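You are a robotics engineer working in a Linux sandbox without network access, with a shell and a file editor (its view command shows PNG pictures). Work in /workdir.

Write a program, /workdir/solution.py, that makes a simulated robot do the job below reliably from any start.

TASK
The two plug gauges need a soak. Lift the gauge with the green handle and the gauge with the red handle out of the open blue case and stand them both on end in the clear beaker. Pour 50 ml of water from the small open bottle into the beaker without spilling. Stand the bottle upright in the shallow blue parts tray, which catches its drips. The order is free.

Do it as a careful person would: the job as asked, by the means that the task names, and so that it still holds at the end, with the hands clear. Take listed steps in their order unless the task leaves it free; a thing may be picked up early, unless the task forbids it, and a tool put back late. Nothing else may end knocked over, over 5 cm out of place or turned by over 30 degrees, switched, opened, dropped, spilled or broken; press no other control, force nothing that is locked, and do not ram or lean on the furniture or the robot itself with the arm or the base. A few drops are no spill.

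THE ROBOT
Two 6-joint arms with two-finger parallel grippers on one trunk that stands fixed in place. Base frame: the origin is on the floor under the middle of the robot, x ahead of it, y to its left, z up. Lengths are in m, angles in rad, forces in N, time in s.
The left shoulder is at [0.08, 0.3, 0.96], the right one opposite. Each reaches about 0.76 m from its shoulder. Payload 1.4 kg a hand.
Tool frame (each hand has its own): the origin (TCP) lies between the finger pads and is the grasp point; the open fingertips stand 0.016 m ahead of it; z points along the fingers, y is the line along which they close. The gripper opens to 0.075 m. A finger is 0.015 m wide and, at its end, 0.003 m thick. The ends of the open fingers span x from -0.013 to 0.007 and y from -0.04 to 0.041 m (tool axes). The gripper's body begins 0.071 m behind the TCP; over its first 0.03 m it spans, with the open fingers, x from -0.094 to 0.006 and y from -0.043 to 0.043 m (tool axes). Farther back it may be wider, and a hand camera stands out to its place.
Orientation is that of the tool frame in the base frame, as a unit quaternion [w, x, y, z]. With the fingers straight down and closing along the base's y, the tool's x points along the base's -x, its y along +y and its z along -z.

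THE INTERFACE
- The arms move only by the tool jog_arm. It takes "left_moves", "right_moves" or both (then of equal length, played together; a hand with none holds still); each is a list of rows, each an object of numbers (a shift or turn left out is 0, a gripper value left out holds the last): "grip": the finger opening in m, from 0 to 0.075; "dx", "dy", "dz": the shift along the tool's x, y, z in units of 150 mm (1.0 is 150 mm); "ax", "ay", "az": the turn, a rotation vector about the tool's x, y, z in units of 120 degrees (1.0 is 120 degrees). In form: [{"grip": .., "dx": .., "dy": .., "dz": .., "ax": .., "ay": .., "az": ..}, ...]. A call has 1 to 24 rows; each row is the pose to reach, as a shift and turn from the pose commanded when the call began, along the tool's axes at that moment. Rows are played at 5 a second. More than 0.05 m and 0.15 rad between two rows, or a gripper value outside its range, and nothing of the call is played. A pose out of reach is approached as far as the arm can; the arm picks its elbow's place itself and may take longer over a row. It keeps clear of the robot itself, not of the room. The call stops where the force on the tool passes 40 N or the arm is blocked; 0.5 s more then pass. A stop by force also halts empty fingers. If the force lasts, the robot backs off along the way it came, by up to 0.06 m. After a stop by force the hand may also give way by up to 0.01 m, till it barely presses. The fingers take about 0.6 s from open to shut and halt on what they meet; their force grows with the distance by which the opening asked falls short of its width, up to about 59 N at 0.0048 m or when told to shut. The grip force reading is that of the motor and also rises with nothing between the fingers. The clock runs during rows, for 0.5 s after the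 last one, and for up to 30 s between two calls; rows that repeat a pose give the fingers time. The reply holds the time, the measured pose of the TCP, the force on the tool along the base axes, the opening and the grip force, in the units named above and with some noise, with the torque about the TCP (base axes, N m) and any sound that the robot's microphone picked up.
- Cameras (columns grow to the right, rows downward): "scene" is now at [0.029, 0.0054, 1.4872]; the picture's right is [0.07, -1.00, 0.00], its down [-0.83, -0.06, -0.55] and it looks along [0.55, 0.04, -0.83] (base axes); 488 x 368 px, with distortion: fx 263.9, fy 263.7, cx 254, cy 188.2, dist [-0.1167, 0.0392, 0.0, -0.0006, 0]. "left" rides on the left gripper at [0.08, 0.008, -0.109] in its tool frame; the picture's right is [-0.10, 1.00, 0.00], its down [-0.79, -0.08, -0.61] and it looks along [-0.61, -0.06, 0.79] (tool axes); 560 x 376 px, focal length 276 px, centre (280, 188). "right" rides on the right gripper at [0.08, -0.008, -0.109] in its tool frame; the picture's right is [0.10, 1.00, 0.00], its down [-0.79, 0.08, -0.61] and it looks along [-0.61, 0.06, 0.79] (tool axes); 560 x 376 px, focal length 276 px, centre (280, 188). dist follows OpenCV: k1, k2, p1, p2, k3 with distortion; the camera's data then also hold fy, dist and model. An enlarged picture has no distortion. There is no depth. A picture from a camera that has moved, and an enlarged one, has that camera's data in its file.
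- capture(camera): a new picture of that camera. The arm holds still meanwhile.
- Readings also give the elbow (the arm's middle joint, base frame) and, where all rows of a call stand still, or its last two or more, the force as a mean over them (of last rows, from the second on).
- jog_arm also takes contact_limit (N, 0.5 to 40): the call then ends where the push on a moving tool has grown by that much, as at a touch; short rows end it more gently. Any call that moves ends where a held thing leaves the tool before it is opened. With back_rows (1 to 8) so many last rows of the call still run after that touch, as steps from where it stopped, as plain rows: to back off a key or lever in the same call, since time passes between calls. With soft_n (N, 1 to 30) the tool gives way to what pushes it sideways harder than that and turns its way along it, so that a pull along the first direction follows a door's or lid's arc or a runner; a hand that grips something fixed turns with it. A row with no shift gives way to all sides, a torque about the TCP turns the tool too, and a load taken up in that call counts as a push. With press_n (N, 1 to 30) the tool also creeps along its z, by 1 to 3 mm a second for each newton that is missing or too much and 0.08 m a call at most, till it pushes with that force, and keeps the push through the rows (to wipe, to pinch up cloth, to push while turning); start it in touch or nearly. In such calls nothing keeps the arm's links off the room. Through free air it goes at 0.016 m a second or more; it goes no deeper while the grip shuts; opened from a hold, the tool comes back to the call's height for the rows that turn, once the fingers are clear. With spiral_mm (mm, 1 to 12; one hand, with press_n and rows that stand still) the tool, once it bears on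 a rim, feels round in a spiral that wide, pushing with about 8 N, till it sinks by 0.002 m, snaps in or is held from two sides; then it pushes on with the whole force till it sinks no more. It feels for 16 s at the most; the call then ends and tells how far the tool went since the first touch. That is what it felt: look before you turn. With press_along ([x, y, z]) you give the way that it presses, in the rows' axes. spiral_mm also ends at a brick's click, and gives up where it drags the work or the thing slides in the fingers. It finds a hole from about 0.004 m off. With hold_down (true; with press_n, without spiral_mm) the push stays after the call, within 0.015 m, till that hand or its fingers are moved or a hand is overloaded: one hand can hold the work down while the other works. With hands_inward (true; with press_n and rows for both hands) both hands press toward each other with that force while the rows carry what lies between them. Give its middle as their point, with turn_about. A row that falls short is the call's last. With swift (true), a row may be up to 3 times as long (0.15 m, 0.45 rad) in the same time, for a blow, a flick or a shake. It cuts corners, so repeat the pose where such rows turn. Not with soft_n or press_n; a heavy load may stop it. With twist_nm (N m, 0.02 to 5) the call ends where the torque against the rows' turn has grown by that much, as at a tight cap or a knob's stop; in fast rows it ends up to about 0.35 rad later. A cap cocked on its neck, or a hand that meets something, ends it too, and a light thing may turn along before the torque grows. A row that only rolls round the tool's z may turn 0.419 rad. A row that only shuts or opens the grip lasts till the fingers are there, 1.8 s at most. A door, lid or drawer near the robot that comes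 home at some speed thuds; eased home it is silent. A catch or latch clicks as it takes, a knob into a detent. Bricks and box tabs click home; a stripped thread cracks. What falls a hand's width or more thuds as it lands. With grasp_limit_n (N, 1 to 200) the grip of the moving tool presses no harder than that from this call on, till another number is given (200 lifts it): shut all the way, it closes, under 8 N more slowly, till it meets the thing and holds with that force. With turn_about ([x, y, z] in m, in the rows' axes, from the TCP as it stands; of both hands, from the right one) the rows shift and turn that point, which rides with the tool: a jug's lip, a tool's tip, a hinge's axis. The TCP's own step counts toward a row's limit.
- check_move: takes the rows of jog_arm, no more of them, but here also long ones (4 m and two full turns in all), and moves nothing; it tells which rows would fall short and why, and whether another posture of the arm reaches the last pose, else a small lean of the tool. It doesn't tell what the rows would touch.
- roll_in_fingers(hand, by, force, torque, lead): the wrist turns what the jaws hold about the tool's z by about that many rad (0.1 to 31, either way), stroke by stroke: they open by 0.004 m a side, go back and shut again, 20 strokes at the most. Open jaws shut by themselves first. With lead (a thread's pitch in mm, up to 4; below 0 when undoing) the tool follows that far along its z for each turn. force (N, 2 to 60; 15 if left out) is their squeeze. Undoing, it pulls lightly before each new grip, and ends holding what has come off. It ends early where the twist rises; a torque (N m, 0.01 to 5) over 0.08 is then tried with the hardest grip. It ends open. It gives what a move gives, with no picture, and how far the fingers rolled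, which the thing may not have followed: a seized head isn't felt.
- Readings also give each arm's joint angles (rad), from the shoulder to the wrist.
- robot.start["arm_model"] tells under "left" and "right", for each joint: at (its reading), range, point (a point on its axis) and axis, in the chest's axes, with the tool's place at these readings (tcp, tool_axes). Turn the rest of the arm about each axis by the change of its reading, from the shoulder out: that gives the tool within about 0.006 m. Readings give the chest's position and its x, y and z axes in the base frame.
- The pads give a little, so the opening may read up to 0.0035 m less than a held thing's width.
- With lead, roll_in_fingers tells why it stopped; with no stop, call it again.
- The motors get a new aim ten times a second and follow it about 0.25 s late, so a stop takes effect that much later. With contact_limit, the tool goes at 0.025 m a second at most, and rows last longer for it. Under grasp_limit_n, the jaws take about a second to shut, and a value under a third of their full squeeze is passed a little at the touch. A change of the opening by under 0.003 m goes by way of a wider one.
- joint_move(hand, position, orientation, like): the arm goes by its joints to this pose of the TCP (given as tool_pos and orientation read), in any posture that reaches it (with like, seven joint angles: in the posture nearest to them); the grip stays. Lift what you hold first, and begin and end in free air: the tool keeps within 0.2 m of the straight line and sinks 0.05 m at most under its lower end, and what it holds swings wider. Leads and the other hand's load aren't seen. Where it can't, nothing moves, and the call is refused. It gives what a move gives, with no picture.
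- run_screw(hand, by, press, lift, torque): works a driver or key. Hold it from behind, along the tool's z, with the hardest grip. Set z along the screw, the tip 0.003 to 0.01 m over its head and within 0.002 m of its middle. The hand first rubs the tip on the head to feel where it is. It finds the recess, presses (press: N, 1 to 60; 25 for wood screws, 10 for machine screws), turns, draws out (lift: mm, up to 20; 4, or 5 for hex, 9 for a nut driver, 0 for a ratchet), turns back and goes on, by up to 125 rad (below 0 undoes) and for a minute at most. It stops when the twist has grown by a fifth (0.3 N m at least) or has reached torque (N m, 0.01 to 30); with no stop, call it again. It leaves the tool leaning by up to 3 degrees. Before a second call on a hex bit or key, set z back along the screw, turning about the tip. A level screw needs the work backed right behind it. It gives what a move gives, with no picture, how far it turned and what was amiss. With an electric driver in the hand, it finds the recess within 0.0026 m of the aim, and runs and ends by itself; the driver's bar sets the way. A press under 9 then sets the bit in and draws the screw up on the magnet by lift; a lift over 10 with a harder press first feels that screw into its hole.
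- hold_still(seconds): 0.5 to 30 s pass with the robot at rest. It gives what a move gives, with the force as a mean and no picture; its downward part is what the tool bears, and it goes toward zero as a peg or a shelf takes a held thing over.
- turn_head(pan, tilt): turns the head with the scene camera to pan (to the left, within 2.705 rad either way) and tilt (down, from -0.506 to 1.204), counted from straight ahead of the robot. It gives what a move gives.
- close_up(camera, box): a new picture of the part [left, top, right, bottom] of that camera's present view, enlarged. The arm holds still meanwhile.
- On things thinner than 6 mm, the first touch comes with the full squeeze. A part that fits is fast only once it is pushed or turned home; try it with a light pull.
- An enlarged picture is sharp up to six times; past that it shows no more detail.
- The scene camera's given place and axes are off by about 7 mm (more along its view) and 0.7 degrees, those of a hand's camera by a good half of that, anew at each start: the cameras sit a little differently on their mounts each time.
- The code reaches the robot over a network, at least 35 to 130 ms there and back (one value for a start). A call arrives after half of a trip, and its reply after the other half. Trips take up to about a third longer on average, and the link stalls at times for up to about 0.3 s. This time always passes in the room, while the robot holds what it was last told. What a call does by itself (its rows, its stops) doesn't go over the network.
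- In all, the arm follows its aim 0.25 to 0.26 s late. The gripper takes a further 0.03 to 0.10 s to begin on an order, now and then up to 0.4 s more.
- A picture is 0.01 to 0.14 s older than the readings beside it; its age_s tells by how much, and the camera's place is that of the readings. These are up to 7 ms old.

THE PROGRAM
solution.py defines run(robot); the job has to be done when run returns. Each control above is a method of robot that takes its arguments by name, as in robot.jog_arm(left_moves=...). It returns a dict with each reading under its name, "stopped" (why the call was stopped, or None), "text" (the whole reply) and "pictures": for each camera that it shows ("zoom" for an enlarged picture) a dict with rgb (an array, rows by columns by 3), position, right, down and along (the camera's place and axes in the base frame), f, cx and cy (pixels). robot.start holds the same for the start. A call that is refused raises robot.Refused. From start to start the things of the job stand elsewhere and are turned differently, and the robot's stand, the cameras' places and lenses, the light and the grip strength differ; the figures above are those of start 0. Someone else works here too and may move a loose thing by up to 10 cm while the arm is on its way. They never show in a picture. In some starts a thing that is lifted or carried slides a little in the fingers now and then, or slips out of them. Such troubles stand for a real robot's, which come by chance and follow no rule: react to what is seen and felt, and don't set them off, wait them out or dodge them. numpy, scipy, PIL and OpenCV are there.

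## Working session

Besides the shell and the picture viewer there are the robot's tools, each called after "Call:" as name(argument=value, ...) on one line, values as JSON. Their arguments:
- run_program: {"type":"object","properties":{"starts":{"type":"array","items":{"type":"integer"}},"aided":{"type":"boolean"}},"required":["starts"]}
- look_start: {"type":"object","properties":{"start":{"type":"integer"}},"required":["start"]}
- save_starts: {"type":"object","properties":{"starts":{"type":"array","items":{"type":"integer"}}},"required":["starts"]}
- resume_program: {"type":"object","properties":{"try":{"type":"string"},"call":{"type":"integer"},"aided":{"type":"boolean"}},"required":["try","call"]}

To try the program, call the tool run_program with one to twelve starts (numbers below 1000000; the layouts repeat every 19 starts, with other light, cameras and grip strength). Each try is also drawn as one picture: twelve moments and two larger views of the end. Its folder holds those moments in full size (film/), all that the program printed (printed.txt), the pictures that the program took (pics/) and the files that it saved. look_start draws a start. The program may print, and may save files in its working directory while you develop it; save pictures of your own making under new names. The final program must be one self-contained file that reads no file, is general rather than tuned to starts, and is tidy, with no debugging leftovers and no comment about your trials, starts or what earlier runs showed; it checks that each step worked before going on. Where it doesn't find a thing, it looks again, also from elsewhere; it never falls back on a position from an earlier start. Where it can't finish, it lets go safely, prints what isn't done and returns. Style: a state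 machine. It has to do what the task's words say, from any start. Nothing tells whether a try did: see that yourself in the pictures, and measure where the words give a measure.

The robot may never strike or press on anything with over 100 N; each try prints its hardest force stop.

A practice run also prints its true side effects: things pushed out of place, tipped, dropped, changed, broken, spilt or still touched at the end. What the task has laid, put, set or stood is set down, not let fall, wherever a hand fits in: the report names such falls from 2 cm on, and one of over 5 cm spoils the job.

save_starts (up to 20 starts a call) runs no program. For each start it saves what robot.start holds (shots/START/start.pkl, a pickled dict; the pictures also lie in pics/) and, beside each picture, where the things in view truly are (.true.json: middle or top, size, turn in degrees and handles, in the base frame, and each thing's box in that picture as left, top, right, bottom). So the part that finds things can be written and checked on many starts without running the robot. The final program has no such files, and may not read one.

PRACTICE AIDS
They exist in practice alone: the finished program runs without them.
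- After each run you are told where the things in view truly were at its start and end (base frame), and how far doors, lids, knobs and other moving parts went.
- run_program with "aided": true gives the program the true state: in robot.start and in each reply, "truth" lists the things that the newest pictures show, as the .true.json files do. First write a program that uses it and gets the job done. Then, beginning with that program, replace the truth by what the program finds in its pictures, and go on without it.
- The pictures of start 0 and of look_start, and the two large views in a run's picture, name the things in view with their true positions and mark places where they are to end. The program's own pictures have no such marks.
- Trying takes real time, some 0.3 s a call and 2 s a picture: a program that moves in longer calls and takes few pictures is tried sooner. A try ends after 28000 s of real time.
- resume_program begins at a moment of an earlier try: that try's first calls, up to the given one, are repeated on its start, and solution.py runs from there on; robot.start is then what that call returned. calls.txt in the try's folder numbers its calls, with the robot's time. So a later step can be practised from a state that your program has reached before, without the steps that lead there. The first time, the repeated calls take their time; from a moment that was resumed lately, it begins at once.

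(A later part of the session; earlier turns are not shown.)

```bash
cd /workdir; cat src/p3_find.py
```

```text
# ------------------------------------------------------------------------------------------------------------ things

def corners(size, pose=Pose(np.zeros(3), np.eye(3))):
    return placed(np.array(list(itertools.product((-0.5, 0.5), repeat=3))) * size, pose)


def standing(point, yaw=0.0, z=BENCH_Z):
    return Pose(np.array([point[0], point[1], z]), turn_about(UP, yaw))


def on_bench(points):
    (x0, x1), (y0, y1) = WORK_AREA
    return (x0 < points[..., 0]) & (points[..., 0] < x1) & (y0 < points[..., 1]) & (points[..., 1] < y1)


def flat_box(view, pixels, z):
    """Middle, length, width and heading of a patch that lies level at a height."""
    points = view.at_height(cv2.convexHull(pixels)[:, 0], z)
    (x, y), (a, b), angle = cv2.minAreaRect(points[:, :2].astype(np.float32))
    return np.array([x, y, z]), max(a, b), min(a, b), angle + (90 if a < b else 0)


def best_of(fits, least):
    """The pose of the best fit, or None if even that is poor."""
    best = max(fits, key=lambda fit: fit.share, default=None)
    return best.pose if best is not None and best.share >= least else None


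# Models. The bottle, the beaker, the tray and the case have their origin in the middle of their foot, with z up; the
# case's x points to its hinge. A gauge has its origin in the middle of its handle, with x toward the steel end.
TRAY = corners(TRAY_SIZE) + [0, 0, TRAY_SIZE[2] / 2]
CASE_BOX = Pose(np.array([0, 0, CASE_SIZE[2] / 2]), np.eye(3))
CASE_LID = Pose(np.array([0.087, 0, 0.091]), turn_about([0, 1, 0], LID_OPEN - 90))
HANDLE = np.array([(end * HANDLE_LENGTH / 2, y, z) for end in (-1, 1) for y, z, _ in circle(HANDLE_FLATS / 3 ** 0.5, 0, 6)])


def find_tray(view, case):
    red, green, blue = cv2.split(np.log(cv2.GaussianBlur(view.rgb, (0, 0), 0.6) + 8))
    light = green - np.median(green)
    tint = np.clip(np.minimum.reduce([(green - red) / 0.12 - 0.35, (blue - green) / 0.05 + 2.5, light / 0.3 + 1]), 0, 1)
    fits = []
    for patch in blobs(tint > 0.5, 3):
        middle, length, width, yaw = flat_box(view, patch, BENCH_Z + TRAY_SIZE[2] / 2)
        if on_bench(middle) and 0.1 < length < 0.2 and 0.07 < width < 0.15 and flat_distance(middle, case.p) > 0.1:
            fits += [fit_outline(view, tint, silhouette(TRAY), standing(middle, yaw + extra), (0.02, 0.02, 0, 0, 0, 0.3), (6, 3))
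                     for extra in (0, 90)]
    return best_of(fits, 0.55)


def find_case(view):
    paint, outline = view.paint("case"), silhouette(corners(CASE_SIZE, CASE_BOX), corners(LID_SIZE, CASE_LID))
    for patch in blobs(paint > 0.5, 3)[:3]:
        middle = view.at_height(patch.mean(axis=0), BENCH_Z + 0.05)
        if on_bench(middle) and len(patch) * view.pixel_size(middle) ** 2 > 0.012:
            guesses = [standing(middle - 0.04 * level(yaw), yaw) for yaw in range(0, 360, 30)]
            return best_of((fit_outline(view, paint, outline, guess, (0.03, 0.03, 0, 0, 0, 0.3), (12, 6, 3))
                            for guess in guesses), 0.4)
    return None


def label_outline(view, pose):
    """The outline of the side of the bottle's label that faces the camera."""
    eye = relative(view.pose.p, pose)
    half = math.degrees(math.acos(min(BOTTLE_RADIUS / math.hypot(*eye[:2]), 0.9)))
    arc = np.array([BOTTLE_RADIUS * level(heading_of(eye) + a) for a in np.linspace(-half, half, 25)])
    return traced(view, pose, np.r_[arc + LABEL_SPAN[0] * UP, arc[::-1] + LABEL_SPAN[1] * UP])


def spot_bottles(view):
    """Places where a label's colour shows in a wide view."""
    patches = blobs(view.paint("faint label") > 0.5, 5)
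    places = [(view.at_height(p.mean(axis=0), BENCH_Z + np.mean(LABEL_SPAN)), len(p)) for p in patches]
    return [standing(p + 0.01 * unit(p * [1, 1, 0])) for p, area in places if on_bench(p) and area * view.pixel_size(p) ** 2 > 2e-4]


def fit_standing_bottle(view, guess):
    return fit_outline(view, view.paint("label"), label_outline, guess, (0.02, 0.02, 0, 0, 0, 0), (24, 12, 6, 3))


def aimed_at(view, pose, point, patch):
    """A pose swung about the camera till a point of the model shows in the middle of a patch."""
    low, high = patch.min(axis=0), patch.max(axis=0)
    swing = turn_between(placed(point, pose) - view.pose.p, view.rays((low + high) / 2))
    return Pose(view.pose.p + swing @ (pose.p - view.pose.p), swing @ pose.R)


def fit_near_bottle(view, guess, within):
    """The bottle in a hand's view, where its label shows within some distance of the guess."""
    paint, middle = view.paint("label"), np.array([0, 0, np.mean(LABEL_SPAN)])
    size = view.pixel_size(placed(middle, guess))
    guesses = [aimed_at(view, guess, middle, patch) for patch in blobs(paint > 0.5, 5) if len(patch) * size ** 2 > 4e-4]
    return best_of((fit_outline(view, paint, label_outline, g, (0.02, 0.02, 0.02, 0.015, 0.015, 0), (16, 10, 6, 3))
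                    for g in guesses if np.linalg.norm(g.p - guess.p) < within), 0.45)


def fit_held_bottle(view, guess):
    paint = view.paint("label")
    return max((fit_outline(view, paint, label_outline, shifted(guess, slid * guess.R[:, 2]), (0.003, 0.003, 0.012, 0, 0, 0),
                            (20, 10, 5, 3)) for slid in (0, -0.012)), key=lambda fit: fit.share)


def steel_first(view, pose):
    """A gauge's pose with x toward the end where the shiny steel shows."""
    shade = view.shade()
    strip = np.array([[(HANDLE_LENGTH / 2 + x, y, 0) for y in np.linspace(-0.007, 0.007, 15)] for x in np.linspace(0.007, 0.019, 7)])
    ways = [pose, Pose(pose.p, pose.R @ turn_about(UP, 180))]
    return max(ways, key=lambda way: np.median(np.abs(np.diff(view.sample(shade, placed(strip, way)), 2)).mean(axis=1)))


def spot_gauges(view, colour):
    """Poses of the patches that could be a gauge's handle lying down."""
    boxes = [flat_box(view, patch, BENCH_Z + 0.01) for patch in blobs(view.paint(colour) > 0.5, 2)]
    return [Pose(middle, turn_about(UP, yaw)) for middle, length, width, yaw in boxes
            if on_bench(middle) and 0.025 < length < 0.085 and width < 0.032]


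def fit_lying_gauge(view, colour, guess):
    return fit_outline(view, view.paint(colour), silhouette(HANDLE), guess, (0.01, 0.01, 0, 0, 0, 0.1), (12, 6, 3, 3))


def rings(*bands, arc=180):
    """The outline of dark level bands, within some degrees of their side that is far from the camera."""
    def outline(view, pose):
        marks = np.concatenate([traced(view, pose, circle(radius, height, 120), 60) * [1, 1, 1, side, side]
                                for inner, outer, height in bands for radius, side in ((inner, -1), (outer, 1))])
        away = unit(-relative(view.pose.p, pose)[:2])
        return marks[marks[:, :2] @ away >= np.hypot(*marks[:, :2].T) * math.cos(math.radians(arc))]
    return outline


def ring_scores(view, band, places):
    """How well a dark band shows where `places` puts the points of a beaker, for each of its many choices."""
    inner, outer, height = band
    shade = view.shade(0.5)
    width = 2 * int(0.005 / view.pixel_size(np.median(places(np.zeros((1, 3))), axis=0)[0])) + 3
    dark = np.minimum(cv2.morphologyEx(shade, cv2.MORPH_BLACKHAT, np.ones((width, width))), 0.25)
    on, *off = (view.sample(dark, places(circle((inner + outer) / 2 + beside, height, 18))).mean(axis=1) for beside in (0, -0.007, 0.007))
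    return on - np.mean(off, axis=0)


def spot_beakers(view):
    """The likeliest places of the beaker in a wide view: it shows as a dark ring in its foot and a dark rim."""
    grid = np.stack(np.meshgrid(*(np.arange(*span, 0.003) for span in WORK_AREA), [BENCH_Z]), axis=-1).reshape(-1, 3)
    scores = ring_scores(view, FOOT_RING, lambda points: grid[:, None] + points)
    grid, scores = grid[np.argsort(scores)[-1500:]], np.sort(scores)[-1500:]
    scores += ring_scores(view, RIM, lambda points: grid[:, None] + points)
    places = []
    for place in grid[np.argsort(-scores)]:
        if len(places) < 3 and all(flat_distance(place, other) > 0.03 for other in places):
            places.append(place)
    return [standing(place) for place in places]


def fit_rim(view, guess):
    return fit_outline(view, -view.shade(), rings(RIM), guess, (0.01, 0.01, 0, 0, 0, 0), (14, 7, 3, 2), 0.12)


def refraction(view, beaker):
    """How far the beaker's foot ring seems to shift, away from the camera, for each ml of water."""
    sight = unit(beaker.p - view.pose.p)
    sine = math.hypot(*sight[:2])
    slope = math.tan(math.asin(sine)) - math.tan(math.asin(sine / WATER_INDEX))
    return unit(sight * [1, 1, 0]) * slope * 1e-6 / (math.pi * BEAKER_BORE ** 2)


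def fit_foot_ring(view, guess):
    """The foot ring as it seems to lie, without its near side, which water may hide."""
    return fit_outline(view, -view.shade(), rings(FOOT_RING, arc=125), guess, (0.004, 0.004, 0, 0, 0, 0), (9, 5, 3, 3), 0.08)


def spot_near_beaker(view, guess):
    """The guess swung about a hand's camera till the beaker's foot ring meets the picture's."""
    angles = np.radians(np.arange(-11, 11.1, 0.25))
    swings = Rotation.from_rotvec([view.pose.R @ (a, b, 0) for a in angles for b in angles]).as_matrix()
    scores = ring_scores(view, FOOT_RING, lambda points: view.pose.p + (placed(points, guess) - view.pose.p) @ swings.transpose(0, 2, 1))
    swing = swings[np.argmax(scores)]
    return Pose(view.pose.p + swing @ (guess.p - view.pose.p), swing @ guess.R)


def fit_near_beaker(view, guess):
    """The dry beaker in a hand's view. Seen flatly through the glass, its foot ring seems a little smaller."""
    scale = min(1 - 0.0026 * (angle_between(view.pose.p - guess.p, guess.R[:, 2]) - 43), 1)
    band = np.multiply(FOOT_RING, scale)
    return fit_outline(view, -view.shade(1.0), rings(band), guess, (0.015, 0.015, 0.015, 0.05, 0.05, 0), (10, 6, 4, 4), 0.08)


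def fit_near_gauge(view, colour, guess, within):
    """A lying gauge in a hand's view, where its handle shows within some distance of the guess."""
    paint, size, fits = view.paint(colour), view.pixel_size(guess.p), []
    for patch in blobs(paint > 0.5, 3):
        middle, length, width, yaw = flat_box(view, patch, guess.p[2])
        if 2e-4 < len(patch) * size ** 2 < 2e-3 and flat_distance(middle, guess.p) < within:
            yaw += 180 * (level(yaw) @ guess.R[:, 0] < 0)
            pose = aimed_at(view, Pose(guess.p, turn_about(UP, yaw)), np.zeros(3), patch)
            fits.append(fit_outline(view, paint, silhouette(HANDLE), pose, (0.015, 0.015, 0.015, 0.2, 0.04, 0.1), (14, 8, 4, 3)))
    return best_of(fits, 0.6)


def fit_fingertips(view, tool, gap):
    """The tool's pose as the fingertips show it against a light ground."""
    tips = [np.array([(x, side * (gap / 2 + y), z) for z, edge, thick in FINGER[:4] for x in (edge, FINGER_BACK) for y in (0, thick)])
            for side in (-1, 1)]

    def outline(view, pose):
        marks = silhouette(*tips)(view, pose)
        return marks[marks[:, 2] > FINGER[3, 0] + 0.002]
    shade = view.shade()
    guesses = [shifted(tool, tool.R @ (x, y, 0)) for x in (-0.006, 0, 0.006) for y in (-0.005, 0, 0.005)]
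    return max((fit_outline(view, -shade, outline, guess, (0.005, 0.005, 0.005, 0, 0, 0), (10, 6, 3, 2), 0.15) for guess in guesses),
               key=lambda fit: fit.share)


def fit_held_gauge(view, colour, guess):
    paint = view.paint(colour)
    return max((fit_outline(view, paint, silhouette(HANDLE), shifted(guess, slid * guess.R[:, 0]),
                            (0.006, 0, 0.001, 0, 0.02, 0), (16, 8, 4, 3)) for slid in (0, 0.008, -0.008)), key=lambda fit: fit.share)


def find_standing_gauge(view, colour, beaker, likely_foot):
    """The pose of a gauge that stands on the beaker's floor, if its handle shows there."""
    paint = cv2.GaussianBlur(view.paint(colour), (0, 0), 0.003 / view.pixel_size(beaker.p))
    feet = np.concatenate([circle(radius, BEAKER_FLOOR + 0.002, 1 + int(radius / 0.0005)) for radius in np.arange(0, 0.029, 0.004)])
    tops = np.r_[circle(BEAKER_BORE - 0.007, 0, 48), circle(0.016, 0, 24), circle(0.006, 0, 8)]
    feet, tops = np.repeat(feet, len(tops), axis=0), np.tile(tops, (len(feet), 1))
    tops[:, 2] = feet[:, 2] + np.sqrt(GAUGE_LENGTH ** 2 - ((tops - feet)[:, :2] ** 2).sum(axis=1))
    down = (feet - tops) / GAUGE_LENGTH
    on, off = (view.sample(paint, beaker.p + tops[:, None] + down[:, None] * np.array(marks)[:, None]).mean(axis=1)
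               for marks in (np.linspace(0.002, HANDLE_LENGTH - 0.002, 8), [-0.011, HANDLE_LENGTH + 0.011]))
    best = np.argmax(on - 0.4 * off + 2 * np.hypot(*tops[:, :2].T) - 4 * np.hypot(*(feet - likely_foot)[:, :2].T))
    if on[best] - 0.4 * off[best] < 0.45:
        return None
    return Pose(beaker.p + tops[best] + down[best] * HANDLE_LENGTH / 2, turn_between([1, 0, 0], down[best]))
```

```bash
cd /workdir; cat src/p4_plan.py
```

```text
# ------------------------------------------------------------------------------------------------------------- plans

BOTTLE = np.concatenate([circle(radius, z, 12) for radius, z in
                         [(BOTTLE_RADIUS, z) for z in np.linspace(0, 0.1, 9)] + [(0.019, 0.112), (0.014, 0.123), (0.012, 0.14)]])
GAUGE = np.array([(x, y, z) for x in np.linspace(0, GAUGE_LENGTH, 11) - HANDLE_LENGTH / 2
                  for y, z, _ in circle(0.0072 if x < HANDLE_LENGTH / 2 else STEEL_RADIUS, 0, 6)])
GAUGE_FOOT = np.array([GAUGE_LENGTH - HANDLE_LENGTH / 2, 0, 0])
CARRY_Z, HOVER, GRIP_HEIGHT = BENCH_Z + 0.125, 0.035, 0.083
BOTTLE_GAP, SEARCH_GAP, PICK_GAP, RELEASE_GAP = 0.047, 0.045, 0.029, 0.021
LEAST_BOTTLE_GAP, LEAST_GAUGE_GAP = 0.035, 0.008


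class Layout:
    """Where the things stand on the bench; None for one that is not there."""

    def __init__(self):
        self.case = self.tray = self.bottle = self.beaker = None

    def obstacles(self, *without):
        found = Obstacles()
        if "bench" not in without:
            found.add_box(standing((1.3, 0), z=BENCH_Z - 0.1), (2, 3, 0.2))
        found.add_box(standing((1.3, WORK_AREA[1][1] + 0.5)), (2, 1, 0.22))
        if self.case is not None:
            found.add_box(composed(self.case, CASE_LID), LID_SIZE)
            for middle, size in CASE_WALLS:
                found.add_box(composed(self.case, Pose(np.array(middle), np.eye(3))), size)
        if self.tray is not None and "tray" not in without:
            found.add_box(shifted(self.tray, TRAY_SIZE[2] / 2 * UP), TRAY_SIZE)
        if self.bottle is not None and "bottle" not in without:
            found.add_cylinder(self.bottle.p, BOTTLE_RADIUS, BOTTLE_HEIGHT)
        if self.beaker is not None and "beaker" not in without:
            found.add_cylinder(self.beaker.p, BEAKER_RADIUS + 0.002, BEAKER_HEIGHT)
        return found

    def marks(self):
        """For each thing, points round a part that shows it well, and by how many pixels it may shift unheeded."""
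        parts = {"case": (corners(CASE_SIZE, CASE_BOX), 3), "tray": (TRAY, 2), "beaker": (circle(0.032), 0),
                 "bottle": (np.r_[circle(0.028, 0.045), circle(0.028, 0.095)], 2)}
        return {name: (placed(parts[name][0], pose), parts[name][1]) for name, pose in vars(self).items() if pose is not None}

    def bottle_in_tray(self):
        room = np.array(TRAY_SIZE[:2]) / 2 - BOTTLE_RADIUS
        return self.bottle is not None and (np.abs(relative(self.bottle.p, self.tray)[:2]) < room).all()

    def support_z(self, point):
        """The height of what a thing at this place lies on."""
        for thing, size, floor in ((self.case, CASE_SIZE, CASE_FLOOR), (self.tray, TRAY_SIZE, TRAY_FLOOR)):
            if thing is not None and (np.abs(relative(point, thing)[:2]) < np.array(size[:2]) / 2).all():
                return BENCH_Z + floor
        return BENCH_Z


def least_room(obstacles, body, *poses):
    return obstacles.clearance(np.concatenate([placed(body, pose) for pose in poses]))


def best_reachable(arm, options, worth=0.01):
    """The best plan of options (score, poses, plan), where ample reach is `worth` so much; None if none is in reach."""
    best, best_score = None, -math.inf
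    for score, poses, plan in sorted(options, key=lambda option: -option[0]):
        if score <= best_score:
            break
        ease = arm.ease(*poses)
        if ease > 0.05 and score - worth * (1 - ease) > best_score:
            best, best_score = plan, score - worth * (1 - ease)
    return best


def sight_room(eye, target, points):
    """How far a body stays from a line of sight; negative if it is in the way."""
    across = (points - eye) @ turn_between(UP, target - eye)[:, :2]
    return -cv2.pointPolygonTest(cv2.convexHull(1000 * across.astype(np.float32)), (0, 0), True) / 1000


def plan_bottle_grip(arm, layout):
    """Poses to see the bottle from above, to see it from close by, and to grip it."""
    obstacles, body, options = layout.obstacles("bottle"), gripper_points(WIDE_OPEN), []
    for pitch, swing in itertools.product((20, 24, 28, 33, 38), range(-70, 71, 10)):
        heading = arm.bearing(layout.bottle.p) + swing
        R, back = pointing(heading, pitch), -level(heading)
        grip = Pose(layout.bottle.p + GRIP_HEIGHT * UP + 0.005 * R[:, 2], R)
        near = shifted(grip, 0.065 * back + 0.012 * UP)
        high = Pose(grip.p + 0.11 * back + 0.12 * UP, pointing(heading, pitch + 10))
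        room = least_room(obstacles, body, near, shifted(grip, 0.03 * back), grip)
        if room > 0.004:
            score = min(room, 0.022) - 1e-4 * abs(swing) - 6e-4 * pitch
            options.append((score, (high, near, grip, shifted(grip, 0.14 * UP)), (high, near, grip)))
    return best_reachable(arm, options)


def upright_axes(held, heading):
    """Tool axes along a heading that hold the bottle upright."""
    R = pointing(heading, 30)
    return turn_between(R @ held.R[:, 2], UP) @ R


def bottle_at(held, foot, heading):
    R = upright_axes(held, heading)
    return Pose(foot - R @ held.p, R)


def plan_bottle_stand(arm, layout, held, place, eye):
    """The heading to set the bottle down with, so that the hand hides little of the place."""
    obstacles, body, options = layout.obstacles(), gripper_points(WIDE_OPEN), []
    for heading in arm.bearing(place) + np.arange(-70, 71, 10):
        down = bottle_at(held, place, heading)
        high, away = shifted(down, (CARRY_Z - place[2]) * UP), shifted(down, 0.02 * UP - 0.055 * level(heading))
        room = least_room(obstacles, body, down, away)
        if room > 0.002:
            score = min(room, 0.02) + 0.1 * min(sight_room(eye, place, placed(body, high)), 0.06) - 2e-5 * abs(heading + 20)
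            options.append((score, (high, down, away), heading))
    return best_reachable(arm, options)


class PourPath:
    """Tool poses that tip the bottle toward a heading while its lip comes over the beaker."""

    TILTS = np.array([0, 20, 40, 55, 70, 80, 90, 105])
    BACKS = np.array([0.09, 0.066, 0.04, 0.02, 0.006, 0.006, 0.006, 0.006])

    def __init__(self, held, beaker, toward, skew):
        self.held, self.beaker, self.toward, self.skew = held, beaker, toward, skew
        self.body = np.r_[gripper_points(BOTTLE_GAP), placed(BOTTLE, held)]
        self.lifts = []
        for tilt in self.TILTS:
            points = placed(self.body, self.at(tilt, 0)) - beaker.p
            over = np.hypot(*points[:, :2].T) < BEAKER_RADIUS + (0.014 if tilt > 55 else 0.028)
            clear = BEAKER_HEIGHT - points[over, 2].min(initial=1) + (0.012 if tilt > 55 else 0.025)
            self.lifts.append(max(clear, (CARRY_Z - BENCH_Z + BOTTLE_HEIGHT - BEAKER_HEIGHT) * (1 - tilt / 90)))

    def at(self, tilt, lift=None):
        lift = np.interp(tilt, self.TILTS, self.lifts) if lift is None else lift
        upright, way = upright_axes(self.held, self.toward + self.skew), level(self.toward)
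        lip = placed(BOTTLE_HEIGHT * UP, self.held) + MOUTH_RADIUS * way @ upright
        R = turn_about(level(self.toward + 90), tilt) @ upright
        return Pose(self.beaker.p + (BEAKER_HEIGHT + lift) * UP - np.interp(tilt, self.TILTS, self.BACKS) * way - R @ lip, R)

    def holding(self, held):
        return PourPath(held, self.beaker, self.toward, self.skew)

    def between(self, first, last):
        return [self.at(tilt) for tilt in np.linspace(first, last, 2 + int(abs(last - first) / 4))[1:]]


def plan_pour(arm, layout, held, eye):
    """A way to pour that keeps clear of things and lets the head camera see the beaker's foot."""
    obstacles, options = layout.obstacles("beaker"), []
    for toward, skew in itertools.product(range(-170, -59, 10), (45, 60, 75)):
        path = PourPath(held, layout.beaker, toward, skew)
        poses = [path.at(tilt) for tilt in (0, 20, 40, 55, 80, 97)]
        room, q = least_room(obstacles, path.body, *poses), arm.kinematics.solve(path.at(90))
        if room > 0.01 and q is not None:
            parts = arm.limbs(q) + [placed(path.body, pose) for pose in poses[-2:]]
            sight = min(sight_room(eye, layout.beaker.p + 0.025 * level(0), part) for part in parts)
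            score = min(room, 0.03) + 2 * min(sight, 0.015) - 0.3 * np.interp(90, path.TILTS, path.lifts)
            options.append((score - 5e-5 * abs(toward + 130) - 2e-4 * abs(skew - 60), poses, path))
    return best_reachable(arm, options, 0.025)


# How a lying gauge is gripped: at which place along it, and with which arguments of `over_gauge`.
Style = namedtuple("Style", "place slant lean side")


def over_gauge(heading, slant, lean, side):
    """Tool axes for a lying gauge: the fingers slant toward its steel end, and side 1 has the camera at that end."""
    along = level(heading)
    R = pointing(heading, 90 - slant) @ turn_about(UP, 180 * (side > 0))
    return turn_about(along, lean) @ R


def gauge_grip(layout, gauge, style):
    """The pose in which the fingertips rest on the support beside a lying gauge."""
    place, slant, lean, side = style
    R = over_gauge(heading_of(gauge.R[:, 0]), slant, lean, side)
    point = placed([place, 0, 0], gauge)
    return Pose(standing(point, z=layout.support_z(point)).p - R @ [FINGER[0, 1], 0, FINGER[0, 0]], R)


def end_styles(slant):
    return [Style(0.005 - HANDLE_LENGTH / 2, slant, lean, 1) for lean in (0, -8, 8, -15, 15)]


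MIDDLE_STYLES = [Style(*s) for s in itertools.product((0.005, 0.02), (0, -12, 12), (0, -8, 8, -16, 16, -24, 24), (1, -1))]


def grip_options(layout, gauge, styles):
    obstacles, options = layout.obstacles("bench"), []
    body, open_body = gripper_points(PICK_GAP), gripper_points(SEARCH_GAP)
    for style in styles:
        grip = gauge_grip(layout, gauge, style)
        hover = shifted(grip, HOVER * UP)
        room = min(least_room(obstacles, body, grip), least_room(obstacles, open_body, hover))
        if room > 0.001:
            options.append((min(room, 0.012) - 3e-4 * abs(style.lean) - 1e-4 * abs(style.slant), (hover, grip), style))
    return options


def plan_turning_places(arm, layout, view, slant):
    """Poses on plain, free bench in which a gauge can be gripped by the end of its handle, best first."""
    shade = view.shade(1.0)
    rough = np.hypot(*np.gradient(shade))
    light = np.median(view.sample(shade, circle(0.06) + layout.beaker.p))
    obstacles, places = layout.obstacles("bench"), []
    for x, y in itertools.product(np.arange(0.38, 0.57, 0.02), np.arange(-0.48, 0.0, 0.03)):
        patch = np.concatenate([circle(radius, BENCH_Z, 24) for radius in (0.01, 0.025, 0.04, 0.055)]) + [x, y, 0]
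        if view.shows(patch).all() and np.sort(view.sample(rough, patch))[-4] < 0.07 and view.sample(shade, patch).min() > light - 0.7:
            if obstacles.clearance(patch + 0.01 * UP) > 0.02:
                places += [(math.hypot(x - 0.44, y + 0.28) + 1e-3 * abs(heading - 100), standing((x, y), heading, BENCH_Z + 0.007))
                           for heading in (80, 100, 120)]
    for _, gauge in sorted(places, key=lambda place: place[0]):
        if best_reachable(arm, grip_options(layout, gauge, end_styles(slant)[:1])):
            yield gauge


def plan_gauge_lay(arm, layout, view, held, next_slant):
    """The tool pose that lays the held gauge on the best turning place within reach."""
    slant, side = math.degrees(math.asin(held.R[2, 0])), held.R[0, 0]
    for place in plan_turning_places(arm, layout, view, next_slant):
        options = []
        for lean in (0, -8, 8):
            R = over_gauge(heading_of(place.R[:, 0]), slant, lean, side)
            down = Pose(place.p - R @ held.p, R)
            options.append((-abs(lean), (shifted(down, HOVER * UP), down), down))
        down = best_reachable(arm, options)
        if down is not None:
            return down
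    return None


def plan_above(arm, layout, pose):
    """A reachable pose higher up from which the arm can go straight to a pose."""
    obstacles, body, options = layout.obstacles(), gripper_points(SEARCH_GAP), []
    for lift, tip in itertools.product((0.1, 0.07, 0.04), (0, 10, 20, 30)):
        high = Pose(pose.p + lift * UP, turn_about(level(arm.bearing(pose.p) - 90), tip) @ pose.R)
        if least_room(obstacles, body, high) > 0.015:
            options.append((lift - 0.002 * tip, (high, pose), high))
    return best_reachable(arm, options) or pose


def plan_beaker_sight(arm, layout):
    """A pose like that of standing a gauge, from which the hand's camera sees the beaker's foot."""
    obstacles, body, options = layout.obstacles(), gripper_points(RELEASE_GAP), []
    for swing, pitch, back in itertools.product((-20, 0, 20), range(35, 56, 5), np.arange(0.05, 0.16, 0.02)):
        heading = arm.bearing(layout.beaker.p) + swing
        pose = Pose(layout.beaker.p + 0.135 * UP - back * level(heading), pointing(heading, pitch))
        sight = layout.beaker.p - 0.027 * level(heading) - placed([0.08, 0, -0.109], pose)
        if angle_between(sight, level(heading)) < pitch - 9 and least_room(obstacles, body, pose) > 0.02:
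            options.append((-back - 5e-4 * abs(swing) - 1e-3 * abs(pitch - 45), [pose], pose))
    return best_reachable(arm, options)


def room_in_beaker(beaker, points):
    """The least distance of points that are meant to be in or over the beaker from its wall."""
    inside = BEAKER_BORE - np.hypot(*(points - beaker.p)[:, :2].T)
    return np.maximum(inside, 0.8 * (points[:, 2] - beaker.p[2] - BEAKER_HEIGHT)).min()


def resting_lean(beaker, gauge):
    """How far a gauge that is let go on the beaker's floor will lean, once its handle has tipped against the wall."""
    foot, free = (placed(GAUGE_FOOT, gauge) - beaker.p)[:2], BEAKER_BORE - HANDLE_FLATS / 2
    way = unit(-gauge.R[:2, 0] if angle_between(gauge.R[:, 0], -UP) > 9 else -foot)
    span = math.sqrt(max((foot @ way) ** 2 + free ** 2 - foot @ foot, 0)) - foot @ way
    return math.degrees(math.asin(span / GAUGE_LENGTH))


Stand = namedtuple("Stand", "score high down room")


def plan_gauge_stand(arm, layout, held, standing_gauges):
    """The tool poses in which the held gauge's steel end is over the beaker's rim and just over its floor."""
    beaker, obstacles, options = layout.beaker, layout.obstacles("beaker"), []
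    body, fingers, foot = gripper_points(RELEASE_GAP), gripper_points(RELEASE_GAP - 0.002), placed(GAUGE_FOOT, held)
    inner = np.r_[fingers[fingers[:, 2] > -0.06], placed(GAUGE, held)]
    spine = np.outer(np.linspace(-HANDLE_LENGTH / 2, GAUGE_FOOT[0], 30), [1, 0, 0])
    others = [KDTree(placed(spine, gauge)) for gauge in standing_gauges]
    for swing, pitch in itertools.product(range(-45, 46, 15), range(26, 48, 3)):
        heading = arm.bearing(beaker.p) + swing
        R = pointing(heading, pitch)
        if angle_between(R @ held.R[:, 0], -UP) > 22:
            continue
        height = BEAKER_FLOOR + 0.004 - (R @ foot)[2]
        choices = []
        for ahead, aside in itertools.product(np.arange(-0.002, 0.02, 0.002), np.arange(-0.009, 0.01, 0.003)):
            pose = Pose(beaker.p + ahead * level(heading) + aside * level(heading + 90) + height * UP, R)
            points = placed(inner, pose)
            room = min([room_in_beaker(beaker, points)] + [other.query(points)[0].min() - 0.006 for other in others])
            lean = resting_lean(beaker, composed(pose, held))
            choices.append((room - 2e-4 * max(lean - 17, 0) + (0 if others else 0.5 * min(aside, 0.006)), room, pose))
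        score, room, pose = max(choices, key=lambda choice: choice[0])
        around = least_room(obstacles, body, pose)
        if room > -0.002 and around > 0.004:
            score += 0.4 * min(around, 0.016) + (-2e-5 * abs(swing) if others else 6e-5 * swing)
            for flatter in (0, 12):
                R = pointing(heading, pitch - flatter)
                high = Pose(beaker.p + (BEAKER_HEIGHT + 0.018) * UP - R @ foot, R)
                options.append((score - 1e-5 * flatter, (high, pose), Stand(score, high, pose, room)))
    return best_reachable(arm, options, 0.002)


def plan_slant(arm, layout, standing_gauges):
    """The slant of the fingers to a gauge with which it is best stood in the beaker."""
    def score(slant):
        gauge = standing((0, 0), z=BENCH_Z + 0.007)
        held = seen_from(gauge_grip(Layout(), gauge, end_styles(slant)[0]), gauge)
        plan = plan_gauge_stand(arm, layout, held, standing_gauges)
        return -1 if plan is None else plan.score
    return max((28, 22, 34), key=score)
```

```bash
cd /workdir; cat src/p5_job.py
```

```text
# ----------------------------------------------------------------------------------------------------------- the job

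WANTED_ML, ML_TOLERANCE, ML_PER_DEGREE = 50, 4, 7
GAUGE_COLOURS = ("red", "green")
HEAD_POSES = [(0.15, 0.9), (-0.2, 0.8), (0.45, 1.0)]
BEAKER_HULL = corners((0.1, 0.1, 0.11)) + 0.045 * UP
BOTTLE_HULL = corners((0.11, 0.11, 0.14)) + 0.07 * UP
GAUGE_HULL = corners((0.16, 0.12, 0.02))
MOST_SETBACKS = 6


class Job:
    """The state machine. Each state is a method that returns the next state; a Setback leads to `recover`."""

    def __init__(self, robot):
        self.link = Link(robot)
        self.left, self.right = Arm(self.link, "left"), Arm(self.link, "right")
        self.head, self.head_pose = Camera(self.link, "scene"), None
        self.layout, self.bare_view, self.alarms = Layout(), None, {}
        self.task, self.setbacks = "look round", Counter()
        self.ml, self.dry_ring, self.dry_tilt, self.path = 0.0, None, 73, None
        self.held_bottle = self.bottle_home = None
        self.held_gauge = self.colour = self.gauge = self.slant = None
        self.standing, self.feet, self.error_at_beaker = {}, {}, None

    def run(self):
        state = self.get_ready
        while state is not None:
            try:
                state = state()
            except Setback as setback:
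                print(f"Setback in '{self.task}': {setback}")
                self.setbacks[self.task] += 1
                state = self.recover if self.setbacks["look round"] < MOST_SETBACKS else self.finish

    # States that look round and choose.

    def get_ready(self):
        """Lift the hands, and learn from the fingertips how each hand's camera sits."""
        for arm, y in ((self.left, 0.3), (self.right, -0.3)):
            way = [Pose(np.array([x, y, z]), pointing(0, 75)) for x, z in ((0.27, 1.0), (0.33, 1.06))]
            arm.move(*way[int(arm.pose.p[2] > 1):], grip=0.05)
            for _ in range(2):
                fit = fit_fingertips(arm.camera.look(), arm.pose, arm.gap)
                if fit.share > 0.4:
                    arm.camera.misfit -= relative(fit.pose.p, arm.pose)
                    break
                arm.move(shifted(arm.goal, [0.04, -0.2 * y, 0.01]))
        return self.survey

    def survey(self):
        """With the hands out of the way, find the things and look into the beaker."""
        self.task, found = "look round", Layout()
        self.park(self.left, self.right)
        for camera, view in self.views():
            lacking = self.find_things(camera, view, found)
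            if not lacking:
                break
        if lacking:
            raise Setback("not found: " + ", ".join(lacking))
        self.layout = found
        self.park(self.left, self.right)
        self.inspect_beaker()
        self.setbacks["look round"] = 0
        return self.choose

    def choose(self):
        """Take up the first part of the job that is still to do."""
        todo = [task for task in self.unfinished() if self.setbacks[task] < MOST_SETBACKS]
        if not todo:
            return self.finish
        self.task = todo[0]
        if self.error_at_beaker is None and self.ml < 5 and not self.standing and self.setbacks["sight the beaker"] < 3:
            self.task = "sight the beaker"
            return self.sight_beaker
        if "gauge" not in self.task:
            if self.held_bottle is None:
                return self.grip_bottle
            return self.tip_bottle if self.task == "pour" else self.stand_bottle
        if self.held_gauge is not None:
            by_end = abs(placed([-HANDLE_LENGTH / 2, 0, 0], self.held_gauge)[0]) < 0.014
            return self.stand_gauge if by_end and self.colour in self.task else self.lay_gauge
        self.colour = next(colour for colour in GAUGE_COLOURS if colour in self.task)
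        return self.seek_gauge

    def recover(self):
        """After a setback, stop any pouring, see what the hands still hold and look round afresh."""
        self.task = "look round"
        if self.path is not None:
            self.right_bottle()
        self.link.wait(0.5)
        if self.held_bottle is not None and self.left.gap < LEAST_BOTTLE_GAP:
            self.held_bottle = None
        if self.held_gauge is not None and self.right.gap < LEAST_GAUGE_GAP:
            self.held_gauge = None
        return self.survey

    def finish(self):
        """Set down what is still held, clear the hands and tell how things stand."""
        self.task = "let go"
        steps = [(self.held_bottle is not None, lambda: self.set_bottle_down(self.bottle_home)),
                 (self.held_gauge is not None, self.lay_gauge),
                 (True, lambda: self.let_go(self.left)), (True, lambda: self.let_go(self.right))]
        for needed, step in steps:
            try:
                if needed:
                    step()
            except Setback as setback:
                print(f"Setback in '{self.task}': {setback}")
        undone = self.unfinished()
        print(f"{self.ml:.0f} ml are in the beaker.", f"Not done: {', '.join(undone)}." if undone else "The job is done.")

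    # States of the bottle.

    def grip_bottle(self):
        arm = self.left
        arm.error = NO_ERROR
        plan = plan_bottle_grip(arm, self.layout)
        if plan is None:
            raise Setback("no way to the bottle is clear")
        high, near, grip = plan
        arm.travel(high, self.layout.obstacles(), grip=WIDE_OPEN)
        self.glance()
        if fit_near_bottle(arm.camera.look(), self.layout.bottle, 0.05) is None:
            raise Setback("the bottle is not where it was")
        bottle, way = self.layout.bottle, np.zeros(3)
        for _ in range(3):
            arm.move(shifted(near, way))
            arm.settle()
            bottle = fit_near_bottle(arm.camera.look(), bottle, 0.04)
            if bottle is None:
                raise Setback("the bottle is not where it was")
            last, way = way, placed(GRIP_HEIGHT * UP, bottle) - placed(GRIP_HEIGHT * UP, self.layout.bottle)
            if np.linalg.norm(way - last) < 0.008:
                break
        arm.move(shifted(grip, way), step=0.012)
        arm.set_gap(0, force=35)
        if not 0.043 < arm.gap < 0.052:
            arm.set_gap(WIDE_OPEN)
            raise Setback("the fingers missed the bottle")
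        self.held_bottle, self.bottle_home = seen_from(grip, self.layout.bottle), self.layout.bottle.p
        self.layout.bottle = None
        arm.move(shifted(arm.goal, 0.04 * UP), step=0.012)
        self.check_bottle()
        self.lift_bottle()
        return self.choose

    def tip_bottle(self):
        """Bring the bottle's lip over the beaker, tipped nearly as far as where water comes."""
        arm = self.left
        path = plan_pour(arm, self.layout, self.held_bottle, self.head.wide.pose.p)
        if path is None:
            raise Setback("no way to pour is clear")
        arm.move(path.at(0))
        self.glance()
        self.check_bottle()
        self.path = path.holding(self.held_bottle)
        arm.move(*self.path.between(0, 55), swing=0.07)
        arm.settle()
        if self.ml < 5:
            self.sight_beaker_with(arm)
        self.check_bottle()
        self.path = path.holding(self.held_bottle)
        arm.move(*self.path.between(55, self.dry_tilt), swing=0.04)
        arm.settle()
        self.glance()
        return self.pour

    def pour(self):
        """Tip the bottle farther little by little, and read the level each time the water has come to rest."""
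        hull, tilt = placed(BEAKER_HULL, self.layout.beaker), self.dry_tilt
        start_ml, start_ring = self.ml, self.ring_place(self.head.close_up(hull))
        while self.ml < WANTED_ML - 1.5:
            if tilt > 103:
                raise Setback("no more water comes")
            if self.check_bottle():
                self.path = self.path.holding(self.held_bottle)
            tilt += float(np.clip(0.75 * (WANTED_ML - self.ml) / ML_PER_DEGREE, 0.4, 2))
            self.dry_tilt = max(tilt - 6, self.dry_tilt)
            self.left.move(self.path.at(tilt))
            for pause in (2.5, 2, 2, 2, 2):
                self.link.wait(pause)
                view = self.head.close_up(hull)
                last, self.ml = self.ml, start_ml + self.ml_between(view, start_ring, self.ring_place(view))
                if abs(self.ml - last) < 1 + 0.05 * (WANTED_ML - self.ml) or min(self.ml, last) > WANTED_ML:
                    break
        return self.right_bottle

    def right_bottle(self):
        """Tip the bottle back the way it came."""
        path, self.path = self.path, None
        tilt = angle_between(self.left.goal.R @ path.held.R[:, 2], UP)
        self.left.move(*path.between(tilt, 0), swing=0.07)
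        return self.survey

    def stand_bottle(self):
        self.set_bottle_down(self.layout.tray.p + TRAY_FLOOR * UP)
        return self.survey

    # States of the gauges.

    def sight_beaker(self):
        """While the beaker is dry and its foot shows clearly, learn how far the right arm's readings are off there."""
        arm = self.right
        pose = plan_beaker_sight(arm, self.layout)
        if pose is None:
            raise Setback("the beaker is out of reach")
        arm.travel(shifted(pose, 0.04 * UP - 0.02 * pose.R[:, 2]), self.layout.obstacles(), grip=RELEASE_GAP)
        self.glance()
        arm.move(pose)
        arm.settle()
        self.glance()
        self.sight_beaker_with(arm)
        self.error_at_beaker, arm.error = arm.error, NO_ERROR
        self.park(arm)
        return self.choose

    def seek_gauge(self):
        for camera, view in self.views():
            for guess in spot_gauges(view, self.colour):
                if flat_distance(guess.p, self.layout.beaker.p) > 0.045:
                    close = camera.close_up(placed(GAUGE_HULL, guess))
                    z = self.layout.support_z(guess.p) + HANDLE_FLATS / 2
                    found = best_of((fit_lying_gauge(close, self.colour, standing(g.p, heading_of(g.R[:, 0]), z))
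                                     for g in spot_gauges(close, self.colour)), 0.45)
                    if found is not None:
                        self.gauge = steel_first(close, found)
                        self.slant = plan_slant(self.right, self.layout, self.standing.values())
                        return self.grip_gauge
        raise Setback(f"the {self.colour} gauge is not to be seen")

    def grip_gauge(self):
        """Grip the lying gauge by the end of its handle, or else by its middle to lay it down where that can be done."""
        arm, gauge = self.right, self.gauge
        arm.error = NO_ERROR
        at_end = best_reachable(arm, grip_options(self.layout, gauge, end_styles(self.slant)))
        style = at_end or best_reachable(arm, grip_options(self.layout, gauge, MIDDLE_STYLES))
        if style is None:
            raise Setback("no way to the gauge is clear")
        hover = shifted(gauge_grip(self.layout, gauge, style), HOVER * UP)
        if flat_distance(arm.pose.p, hover.p) > 0.1:
            arm.travel(plan_above(arm, self.layout, hover), self.layout.obstacles(), grip=SEARCH_GAP)
            self.glance()
            arm.move(hover)
        else:
            arm.travel(hover, self.layout.obstacles(), grip=SEARCH_GAP)
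        for _ in range(3):
            arm.settle()
            seen = fit_near_gauge(arm.camera.look(), self.colour, gauge, 0.04)
            if seen is None or angle_between(seen.R[:, 0], self.gauge.R[:, 0]) > 25:
                raise Setback("the gauge is not where it was")
            gauge = standing(seen.p, heading_of(seen.R[:, 0]), gauge.p[2])
            grip = gauge_grip(self.layout, gauge, style)
            arm.move(shifted(grip, HOVER * UP))
            last, hover = hover, arm.goal
            if np.linalg.norm(hover.p - last.p) < 0.007:
                break
        arm.move(shifted(grip, 0.012 * UP), step=0.012, grip=PICK_GAP)
        if not arm.lower_till_touch(0.04):
            raise Setback("the fingertips met nothing")
        arm.set_gap(0, force=45)
        if not 0.0105 < arm.gap < 0.0165:
            arm.set_gap(PICK_GAP)
            raise Setback("the fingers missed the gauge's handle")
        lying = standing(gauge.p, heading_of(gauge.R[:, 0]), self.layout.support_z(gauge.p) + 0.007)
        self.held_gauge = seen_from(grip, Pose(lying.p, lying.R @ turn_about([1, 0, 0], 90 + style.lean)))
        self.held_gauge.p[1] = 0
        self.feet[self.colour] = np.zeros(3)
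        arm.move(shifted(grip, HOVER * UP), step=0.012)
        self.check_gauge()
        return self.stand_gauge if at_end else self.lay_gauge

    def lay_gauge(self):
        """Lay the held gauge on free bench, turned so that the end of its handle can be gripped."""
        arm = self.right
        arm.error = NO_ERROR
        down = plan_gauge_lay(arm, self.layout, self.bare_view, self.held_gauge, self.slant)
        if down is None:
            raise Setback("no free place to lay the gauge down")
        arm.rise(BENCH_Z + 0.08)
        high = plan_above(arm, self.layout, shifted(down, HOVER * UP))
        arm.travel(high, self.layout.obstacles(), placed(GAUGE, self.held_gauge))
        self.check_gauge()
        self.glance()
        arm.move(shifted(down, 0.015 * UP))
        if not arm.lower_till_touch(0.04):
            raise Setback("the gauge met nothing")
        arm.move(shifted(arm.goal, 0.003 * UP))
        lying = composed(arm.pose, self.held_gauge)
        arm.set_gap(PICK_GAP)
        self.held_gauge, self.gauge = None, standing(lying.p, heading_of(lying.R[:, 0]), BENCH_Z + HANDLE_FLATS / 2)
        arm.move(shifted(down, HOVER * UP), step=0.012)
        return self.grip_gauge if self.colour in self.task else self.survey

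    def stand_gauge(self):
        """Lower the gauge into the beaker, steel end first, and let it go on the floor."""
        arm = self.right
        arm.error = self.error_at_beaker or NO_ERROR
        for _ in range(3):
            plan = plan_gauge_stand(arm, self.layout, self.held_gauge, self.standing.values())
            if plan is None:
                print("The gauge sits badly in the fingers; it is laid down to be gripped anew.")
                self.setbacks[self.task] += 1
                return self.lay_gauge if self.setbacks[self.task] < MOST_SETBACKS else self.survey
            if flat_distance(arm.pose.p, plan.high.p) > 0.06:
                arm.rise(BENCH_Z + 0.08)
                before = shifted(plan.high, 0.01 * UP - 0.02 * plan.high.R[:, 2] * [1, 1, 0])
                arm.travel(before, self.layout.obstacles(), placed(GAUGE, self.held_gauge))
            arm.move(plan.high)
            arm.settle()
            if not self.check_gauge():
                break
        self.glance()
        arm.move(shifted(plan.down, 0.045 * UP), step=0.012)
        arm.settle(0.0015)
        self.glance()
        arm.move(plan.down, step=0.006)
        if arm.pose.p[2] - plan.down.p[2] > 0.012:
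            raise Setback("the gauge did not go down into the beaker")
        self.feet[self.colour] = placed(GAUGE_FOOT, composed(arm.pose, self.held_gauge)) - self.layout.beaker.p
        arm.set_gap(RELEASE_GAP)
        self.held_gauge = None
        self.link.wait(0.5)
        arm.move(shifted(plan.down, 0.05 * UP), step=0.008)
        return self.survey

    # Looking.

    def unfinished(self):
        tasks = ["pour"] if self.ml < WANTED_ML - ML_TOLERANCE else []
        if not self.layout.bottle_in_tray():
            tasks.append("stand the bottle")
        return tasks + [f"stand the {colour} gauge" for colour in GAUGE_COLOURS if colour not in self.standing]

    def views(self):
        """Ever more pictures of the bench: from the head, its parts enlarged, with the head turned, from free hands."""
        for pan, tilt in HEAD_POSES:
            if self.head_pose != (pan, tilt):
                self.link.call("turn_head", pan=pan, tilt=tilt)
                self.head_pose = (pan, tilt)
            self.bare_view = self.head.look()
            yield self.head, self.head.wide
            for y in (0.3, 0.0, -0.28) if (pan, tilt) == HEAD_POSES[0] else ():
                yield self.head, self.head.close_up(corners((0.36, 0.4, 0.1), standing((0.5, y))))
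        for arm, held, y in ((self.left, self.held_bottle, 0.2), (self.right, self.held_gauge, -0.2)):
            if held is None:
                place = np.array([0.28, y, 1.03])
                arm.travel(Pose(place, pointing(arm.bearing(place), 85)), self.layout.obstacles())
                yield arm.camera, arm.camera.look()
                self.park(arm)

    def find_things(self, camera, view, found):
        """Add what a view shows to a layout. Returns the names of the things that it still lacks."""
        def closer(guesses, hull, fit, least):
            poses = (best_of([fit(camera.close_up(placed(hull, guess)), guess)], least) for guess in guesses)
            return next(filter(None, poses), None)

        found.case = found.case or find_case(view)
        found.tray = found.tray or found.case and find_tray(view, found.case)
        found.beaker = found.beaker or closer(spot_beakers(view), BEAKER_HULL, fit_rim, 0.4)
        if self.held_bottle is None:
            found.bottle = found.bottle or closer(spot_bottles(view), BOTTLE_HULL, fit_standing_bottle, 0.25)
        return [name for name, pose in vars(found).items() if pose is None and not (name == "bottle" and self.held_bottle)]

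    def glance(self):
        """Make sure that none of the things in sight has been moved. An alarm that proved false is not raised again."""
        view, bodies = self.head.look(), []
        for arm in (self.left, self.right):
            bodies += [*arm.limbs(arm.q), placed(gripper_points(arm.gap), arm.pose)]
        if self.held_bottle is not None:
            bodies.append(placed(BOTTLE, composed(self.left.pose, self.held_bottle)))
        hidden = ndimage.binary_dilation(view.mask(*bodies), iterations=4)
        for name, (points, play) in self.layout.marks().items():
            place = points.mean(axis=0)
            false_before = flat_distance(self.alarms.get((self.task, name), UP), place) < 0.003
            if not false_before and likeness(self.bare_view, view, view.mask(points), hidden, play) < 0.55:
                self.alarms[self.task, name] = place
                raise Setback(f"the {name} has been moved")

    def inspect_beaker(self):
        """See which gauges stand in the beaker; while there are none, read the water level."""
        beaker = self.layout.beaker
        view = self.head.close_up(placed(BEAKER_HULL, beaker))
        poses = {colour: find_standing_gauge(view, colour, beaker, foot) for colour, foot in self.feet.items()}
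        self.standing = {colour: pose for colour, pose in poses.items() if pose is not None}
        if not self.standing:
            ring = self.ring_place(view) - fit_rim(view, beaker).pose.p
            if self.ml < 2:
                self.dry_ring = ring
            self.ml = self.ml_between(view, self.dry_ring, ring)

    def ring_place(self, view):
        """Where the beaker's foot ring seems to lie; water shifts it."""
        beaker = self.layout.beaker
        fit = fit_foot_ring(view, shifted(beaker, self.ml * refraction(view, beaker)))
        if fit.share < 0.2 or flat_distance(fit.pose.p, beaker.p) > 0.01:
            raise Setback("the beaker's foot does not show where it was")
        return fit.pose.p

    def ml_between(self, view, ring_before, ring):
        step = refraction(view, self.layout.beaker)
        return float((ring - ring_before) @ step / (step @ step))

    def sight_beaker_with(self, arm):
        guess = spot_near_beaker(arm.camera.look(), self.layout.beaker)
        fit = fit_near_beaker(arm.camera.close_up(placed(circle(0.045), guess)), guess)
        before = arm.error
        arm.learn_error(fit.pose, self.layout.beaker)
        if fit.share < 0.4 or np.linalg.norm(arm.error.p) > 0.04:
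            arm.error = before
            raise Setback("the hand's camera does not see the beaker where it was")

    def check_bottle(self):
        """See how the bottle sits in the fingers. Returns whether it has slid."""
        arm, before = self.left, self.held_bottle
        if arm.gap < LEAST_BOTTLE_GAP:
            raise Setback("the bottle slipped out of the fingers")
        fit = fit_held_bottle(arm.camera.look(), composed(arm.pose, before))
        slide = (seen_from(arm.pose, fit.pose).p - before.p) @ before.R[:, 2]
        if fit.share < 0.35 or abs(slide) < 0.003:
            return False
        self.held_bottle = shifted(before, slide * before.R[:, 2])
        return True

    def check_gauge(self):
        """See how the gauge sits in the fingers. Returns whether it has slid."""
        arm, before = self.right, self.held_gauge
        if arm.gap < LEAST_GAUGE_GAP:
            raise Setback("the gauge slipped out of the fingers")
        fit = fit_held_gauge(arm.camera.look(), self.colour, composed(arm.pose, before))
        if fit.share < 0.35:
            return False
        self.held_gauge = seen_from(arm.pose, fit.pose)
        return np.linalg.norm(placed(GAUGE_FOOT, self.held_gauge) - placed(GAUGE_FOOT, before)) > 0.004

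    # Moves that several states share.

    def park(self, *arms):
        """Take hands out of the head camera's way, with what they hold."""
        for arm in arms:
            side = 1 if arm is self.left else -1
            goal, load = Pose(np.array([0.2, 0.48 * side, 1.03]), pointing(52 * side, 65)), ()
            if arm is self.left and self.held_bottle is not None:
                self.lift_bottle()
                arm.move(bottle_at(self.held_bottle, np.array([0.44, 0.36, CARRY_Z]), 0))
                continue
            if arm is self.right and self.held_gauge is not None:
                goal, load = Pose(np.array([0.44, -0.38, 1.03]), pointing(-12, 50)), placed(GAUGE, self.held_gauge)
            if np.linalg.norm(arm.goal.p - goal.p) > 0.03:
                arm.rise(BENCH_Z + (0.18 if arm is self.left or len(load) else 0.13))
                arm.error = NO_ERROR
                arm.travel(goal, self.layout.obstacles(), load)

    def lift_bottle(self):
        """Bring the held bottle upright and up to where it clears everything."""
        arm = self.left
        bottle = composed(arm.goal, self.held_bottle)
        if bottle.p[2] < CARRY_Z - 0.01 or angle_between(bottle.R[:, 2], UP) > 5:
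            arm.move(bottle_at(self.held_bottle, standing(bottle.p, z=CARRY_Z).p, heading_of(arm.goal.R[:, 2])))
            arm.settle(0.005)

    def set_bottle_down(self, place):
        arm = self.left
        heading = plan_bottle_stand(arm, self.layout, self.held_bottle, place, self.head.wide.pose.p)
        if heading is None:
            raise Setback("no way to set the bottle down is clear")
        self.lift_bottle()
        for height in (CARRY_Z - place[2], 0.035):
            arm.move(bottle_at(self.held_bottle, place + height * UP, heading), step=0.02)
            arm.settle(0.004)
            self.check_bottle()
            self.glance()
        arm.move(bottle_at(self.held_bottle, place + 0.012 * UP, heading), step=0.01)
        if not arm.lower_till_touch(0.05):
            raise Setback("the bottle met nothing")
        self.glance()
        arm.set_gap(WIDE_OPEN)
        self.held_bottle, self.layout.bottle = None, standing(place)
        arm.move(shifted(arm.goal, 0.02 * UP - 0.055 * level(heading)), step=0.012)

    def let_go(self, arm):
        """Park a hand; a thing that it still holds is first lowered onto whatever is below."""
        if arm is self.left and self.held_bottle is not None or arm is self.right and self.held_gauge is not None:
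            self.park(arm)
            arm.lower_till_touch(0.25, step=0.005)
            arm.set_gap(WIDE_OPEN)
            if arm is self.left:
                self.held_bottle = None
            else:
                self.held_gauge = None
            arm.move(shifted(arm.goal, 0.03 * UP - 0.06 * arm.goal.R[:, 2]), step=0.012)
        self.park(arm)


def run(robot):
    Job(robot).run()
```

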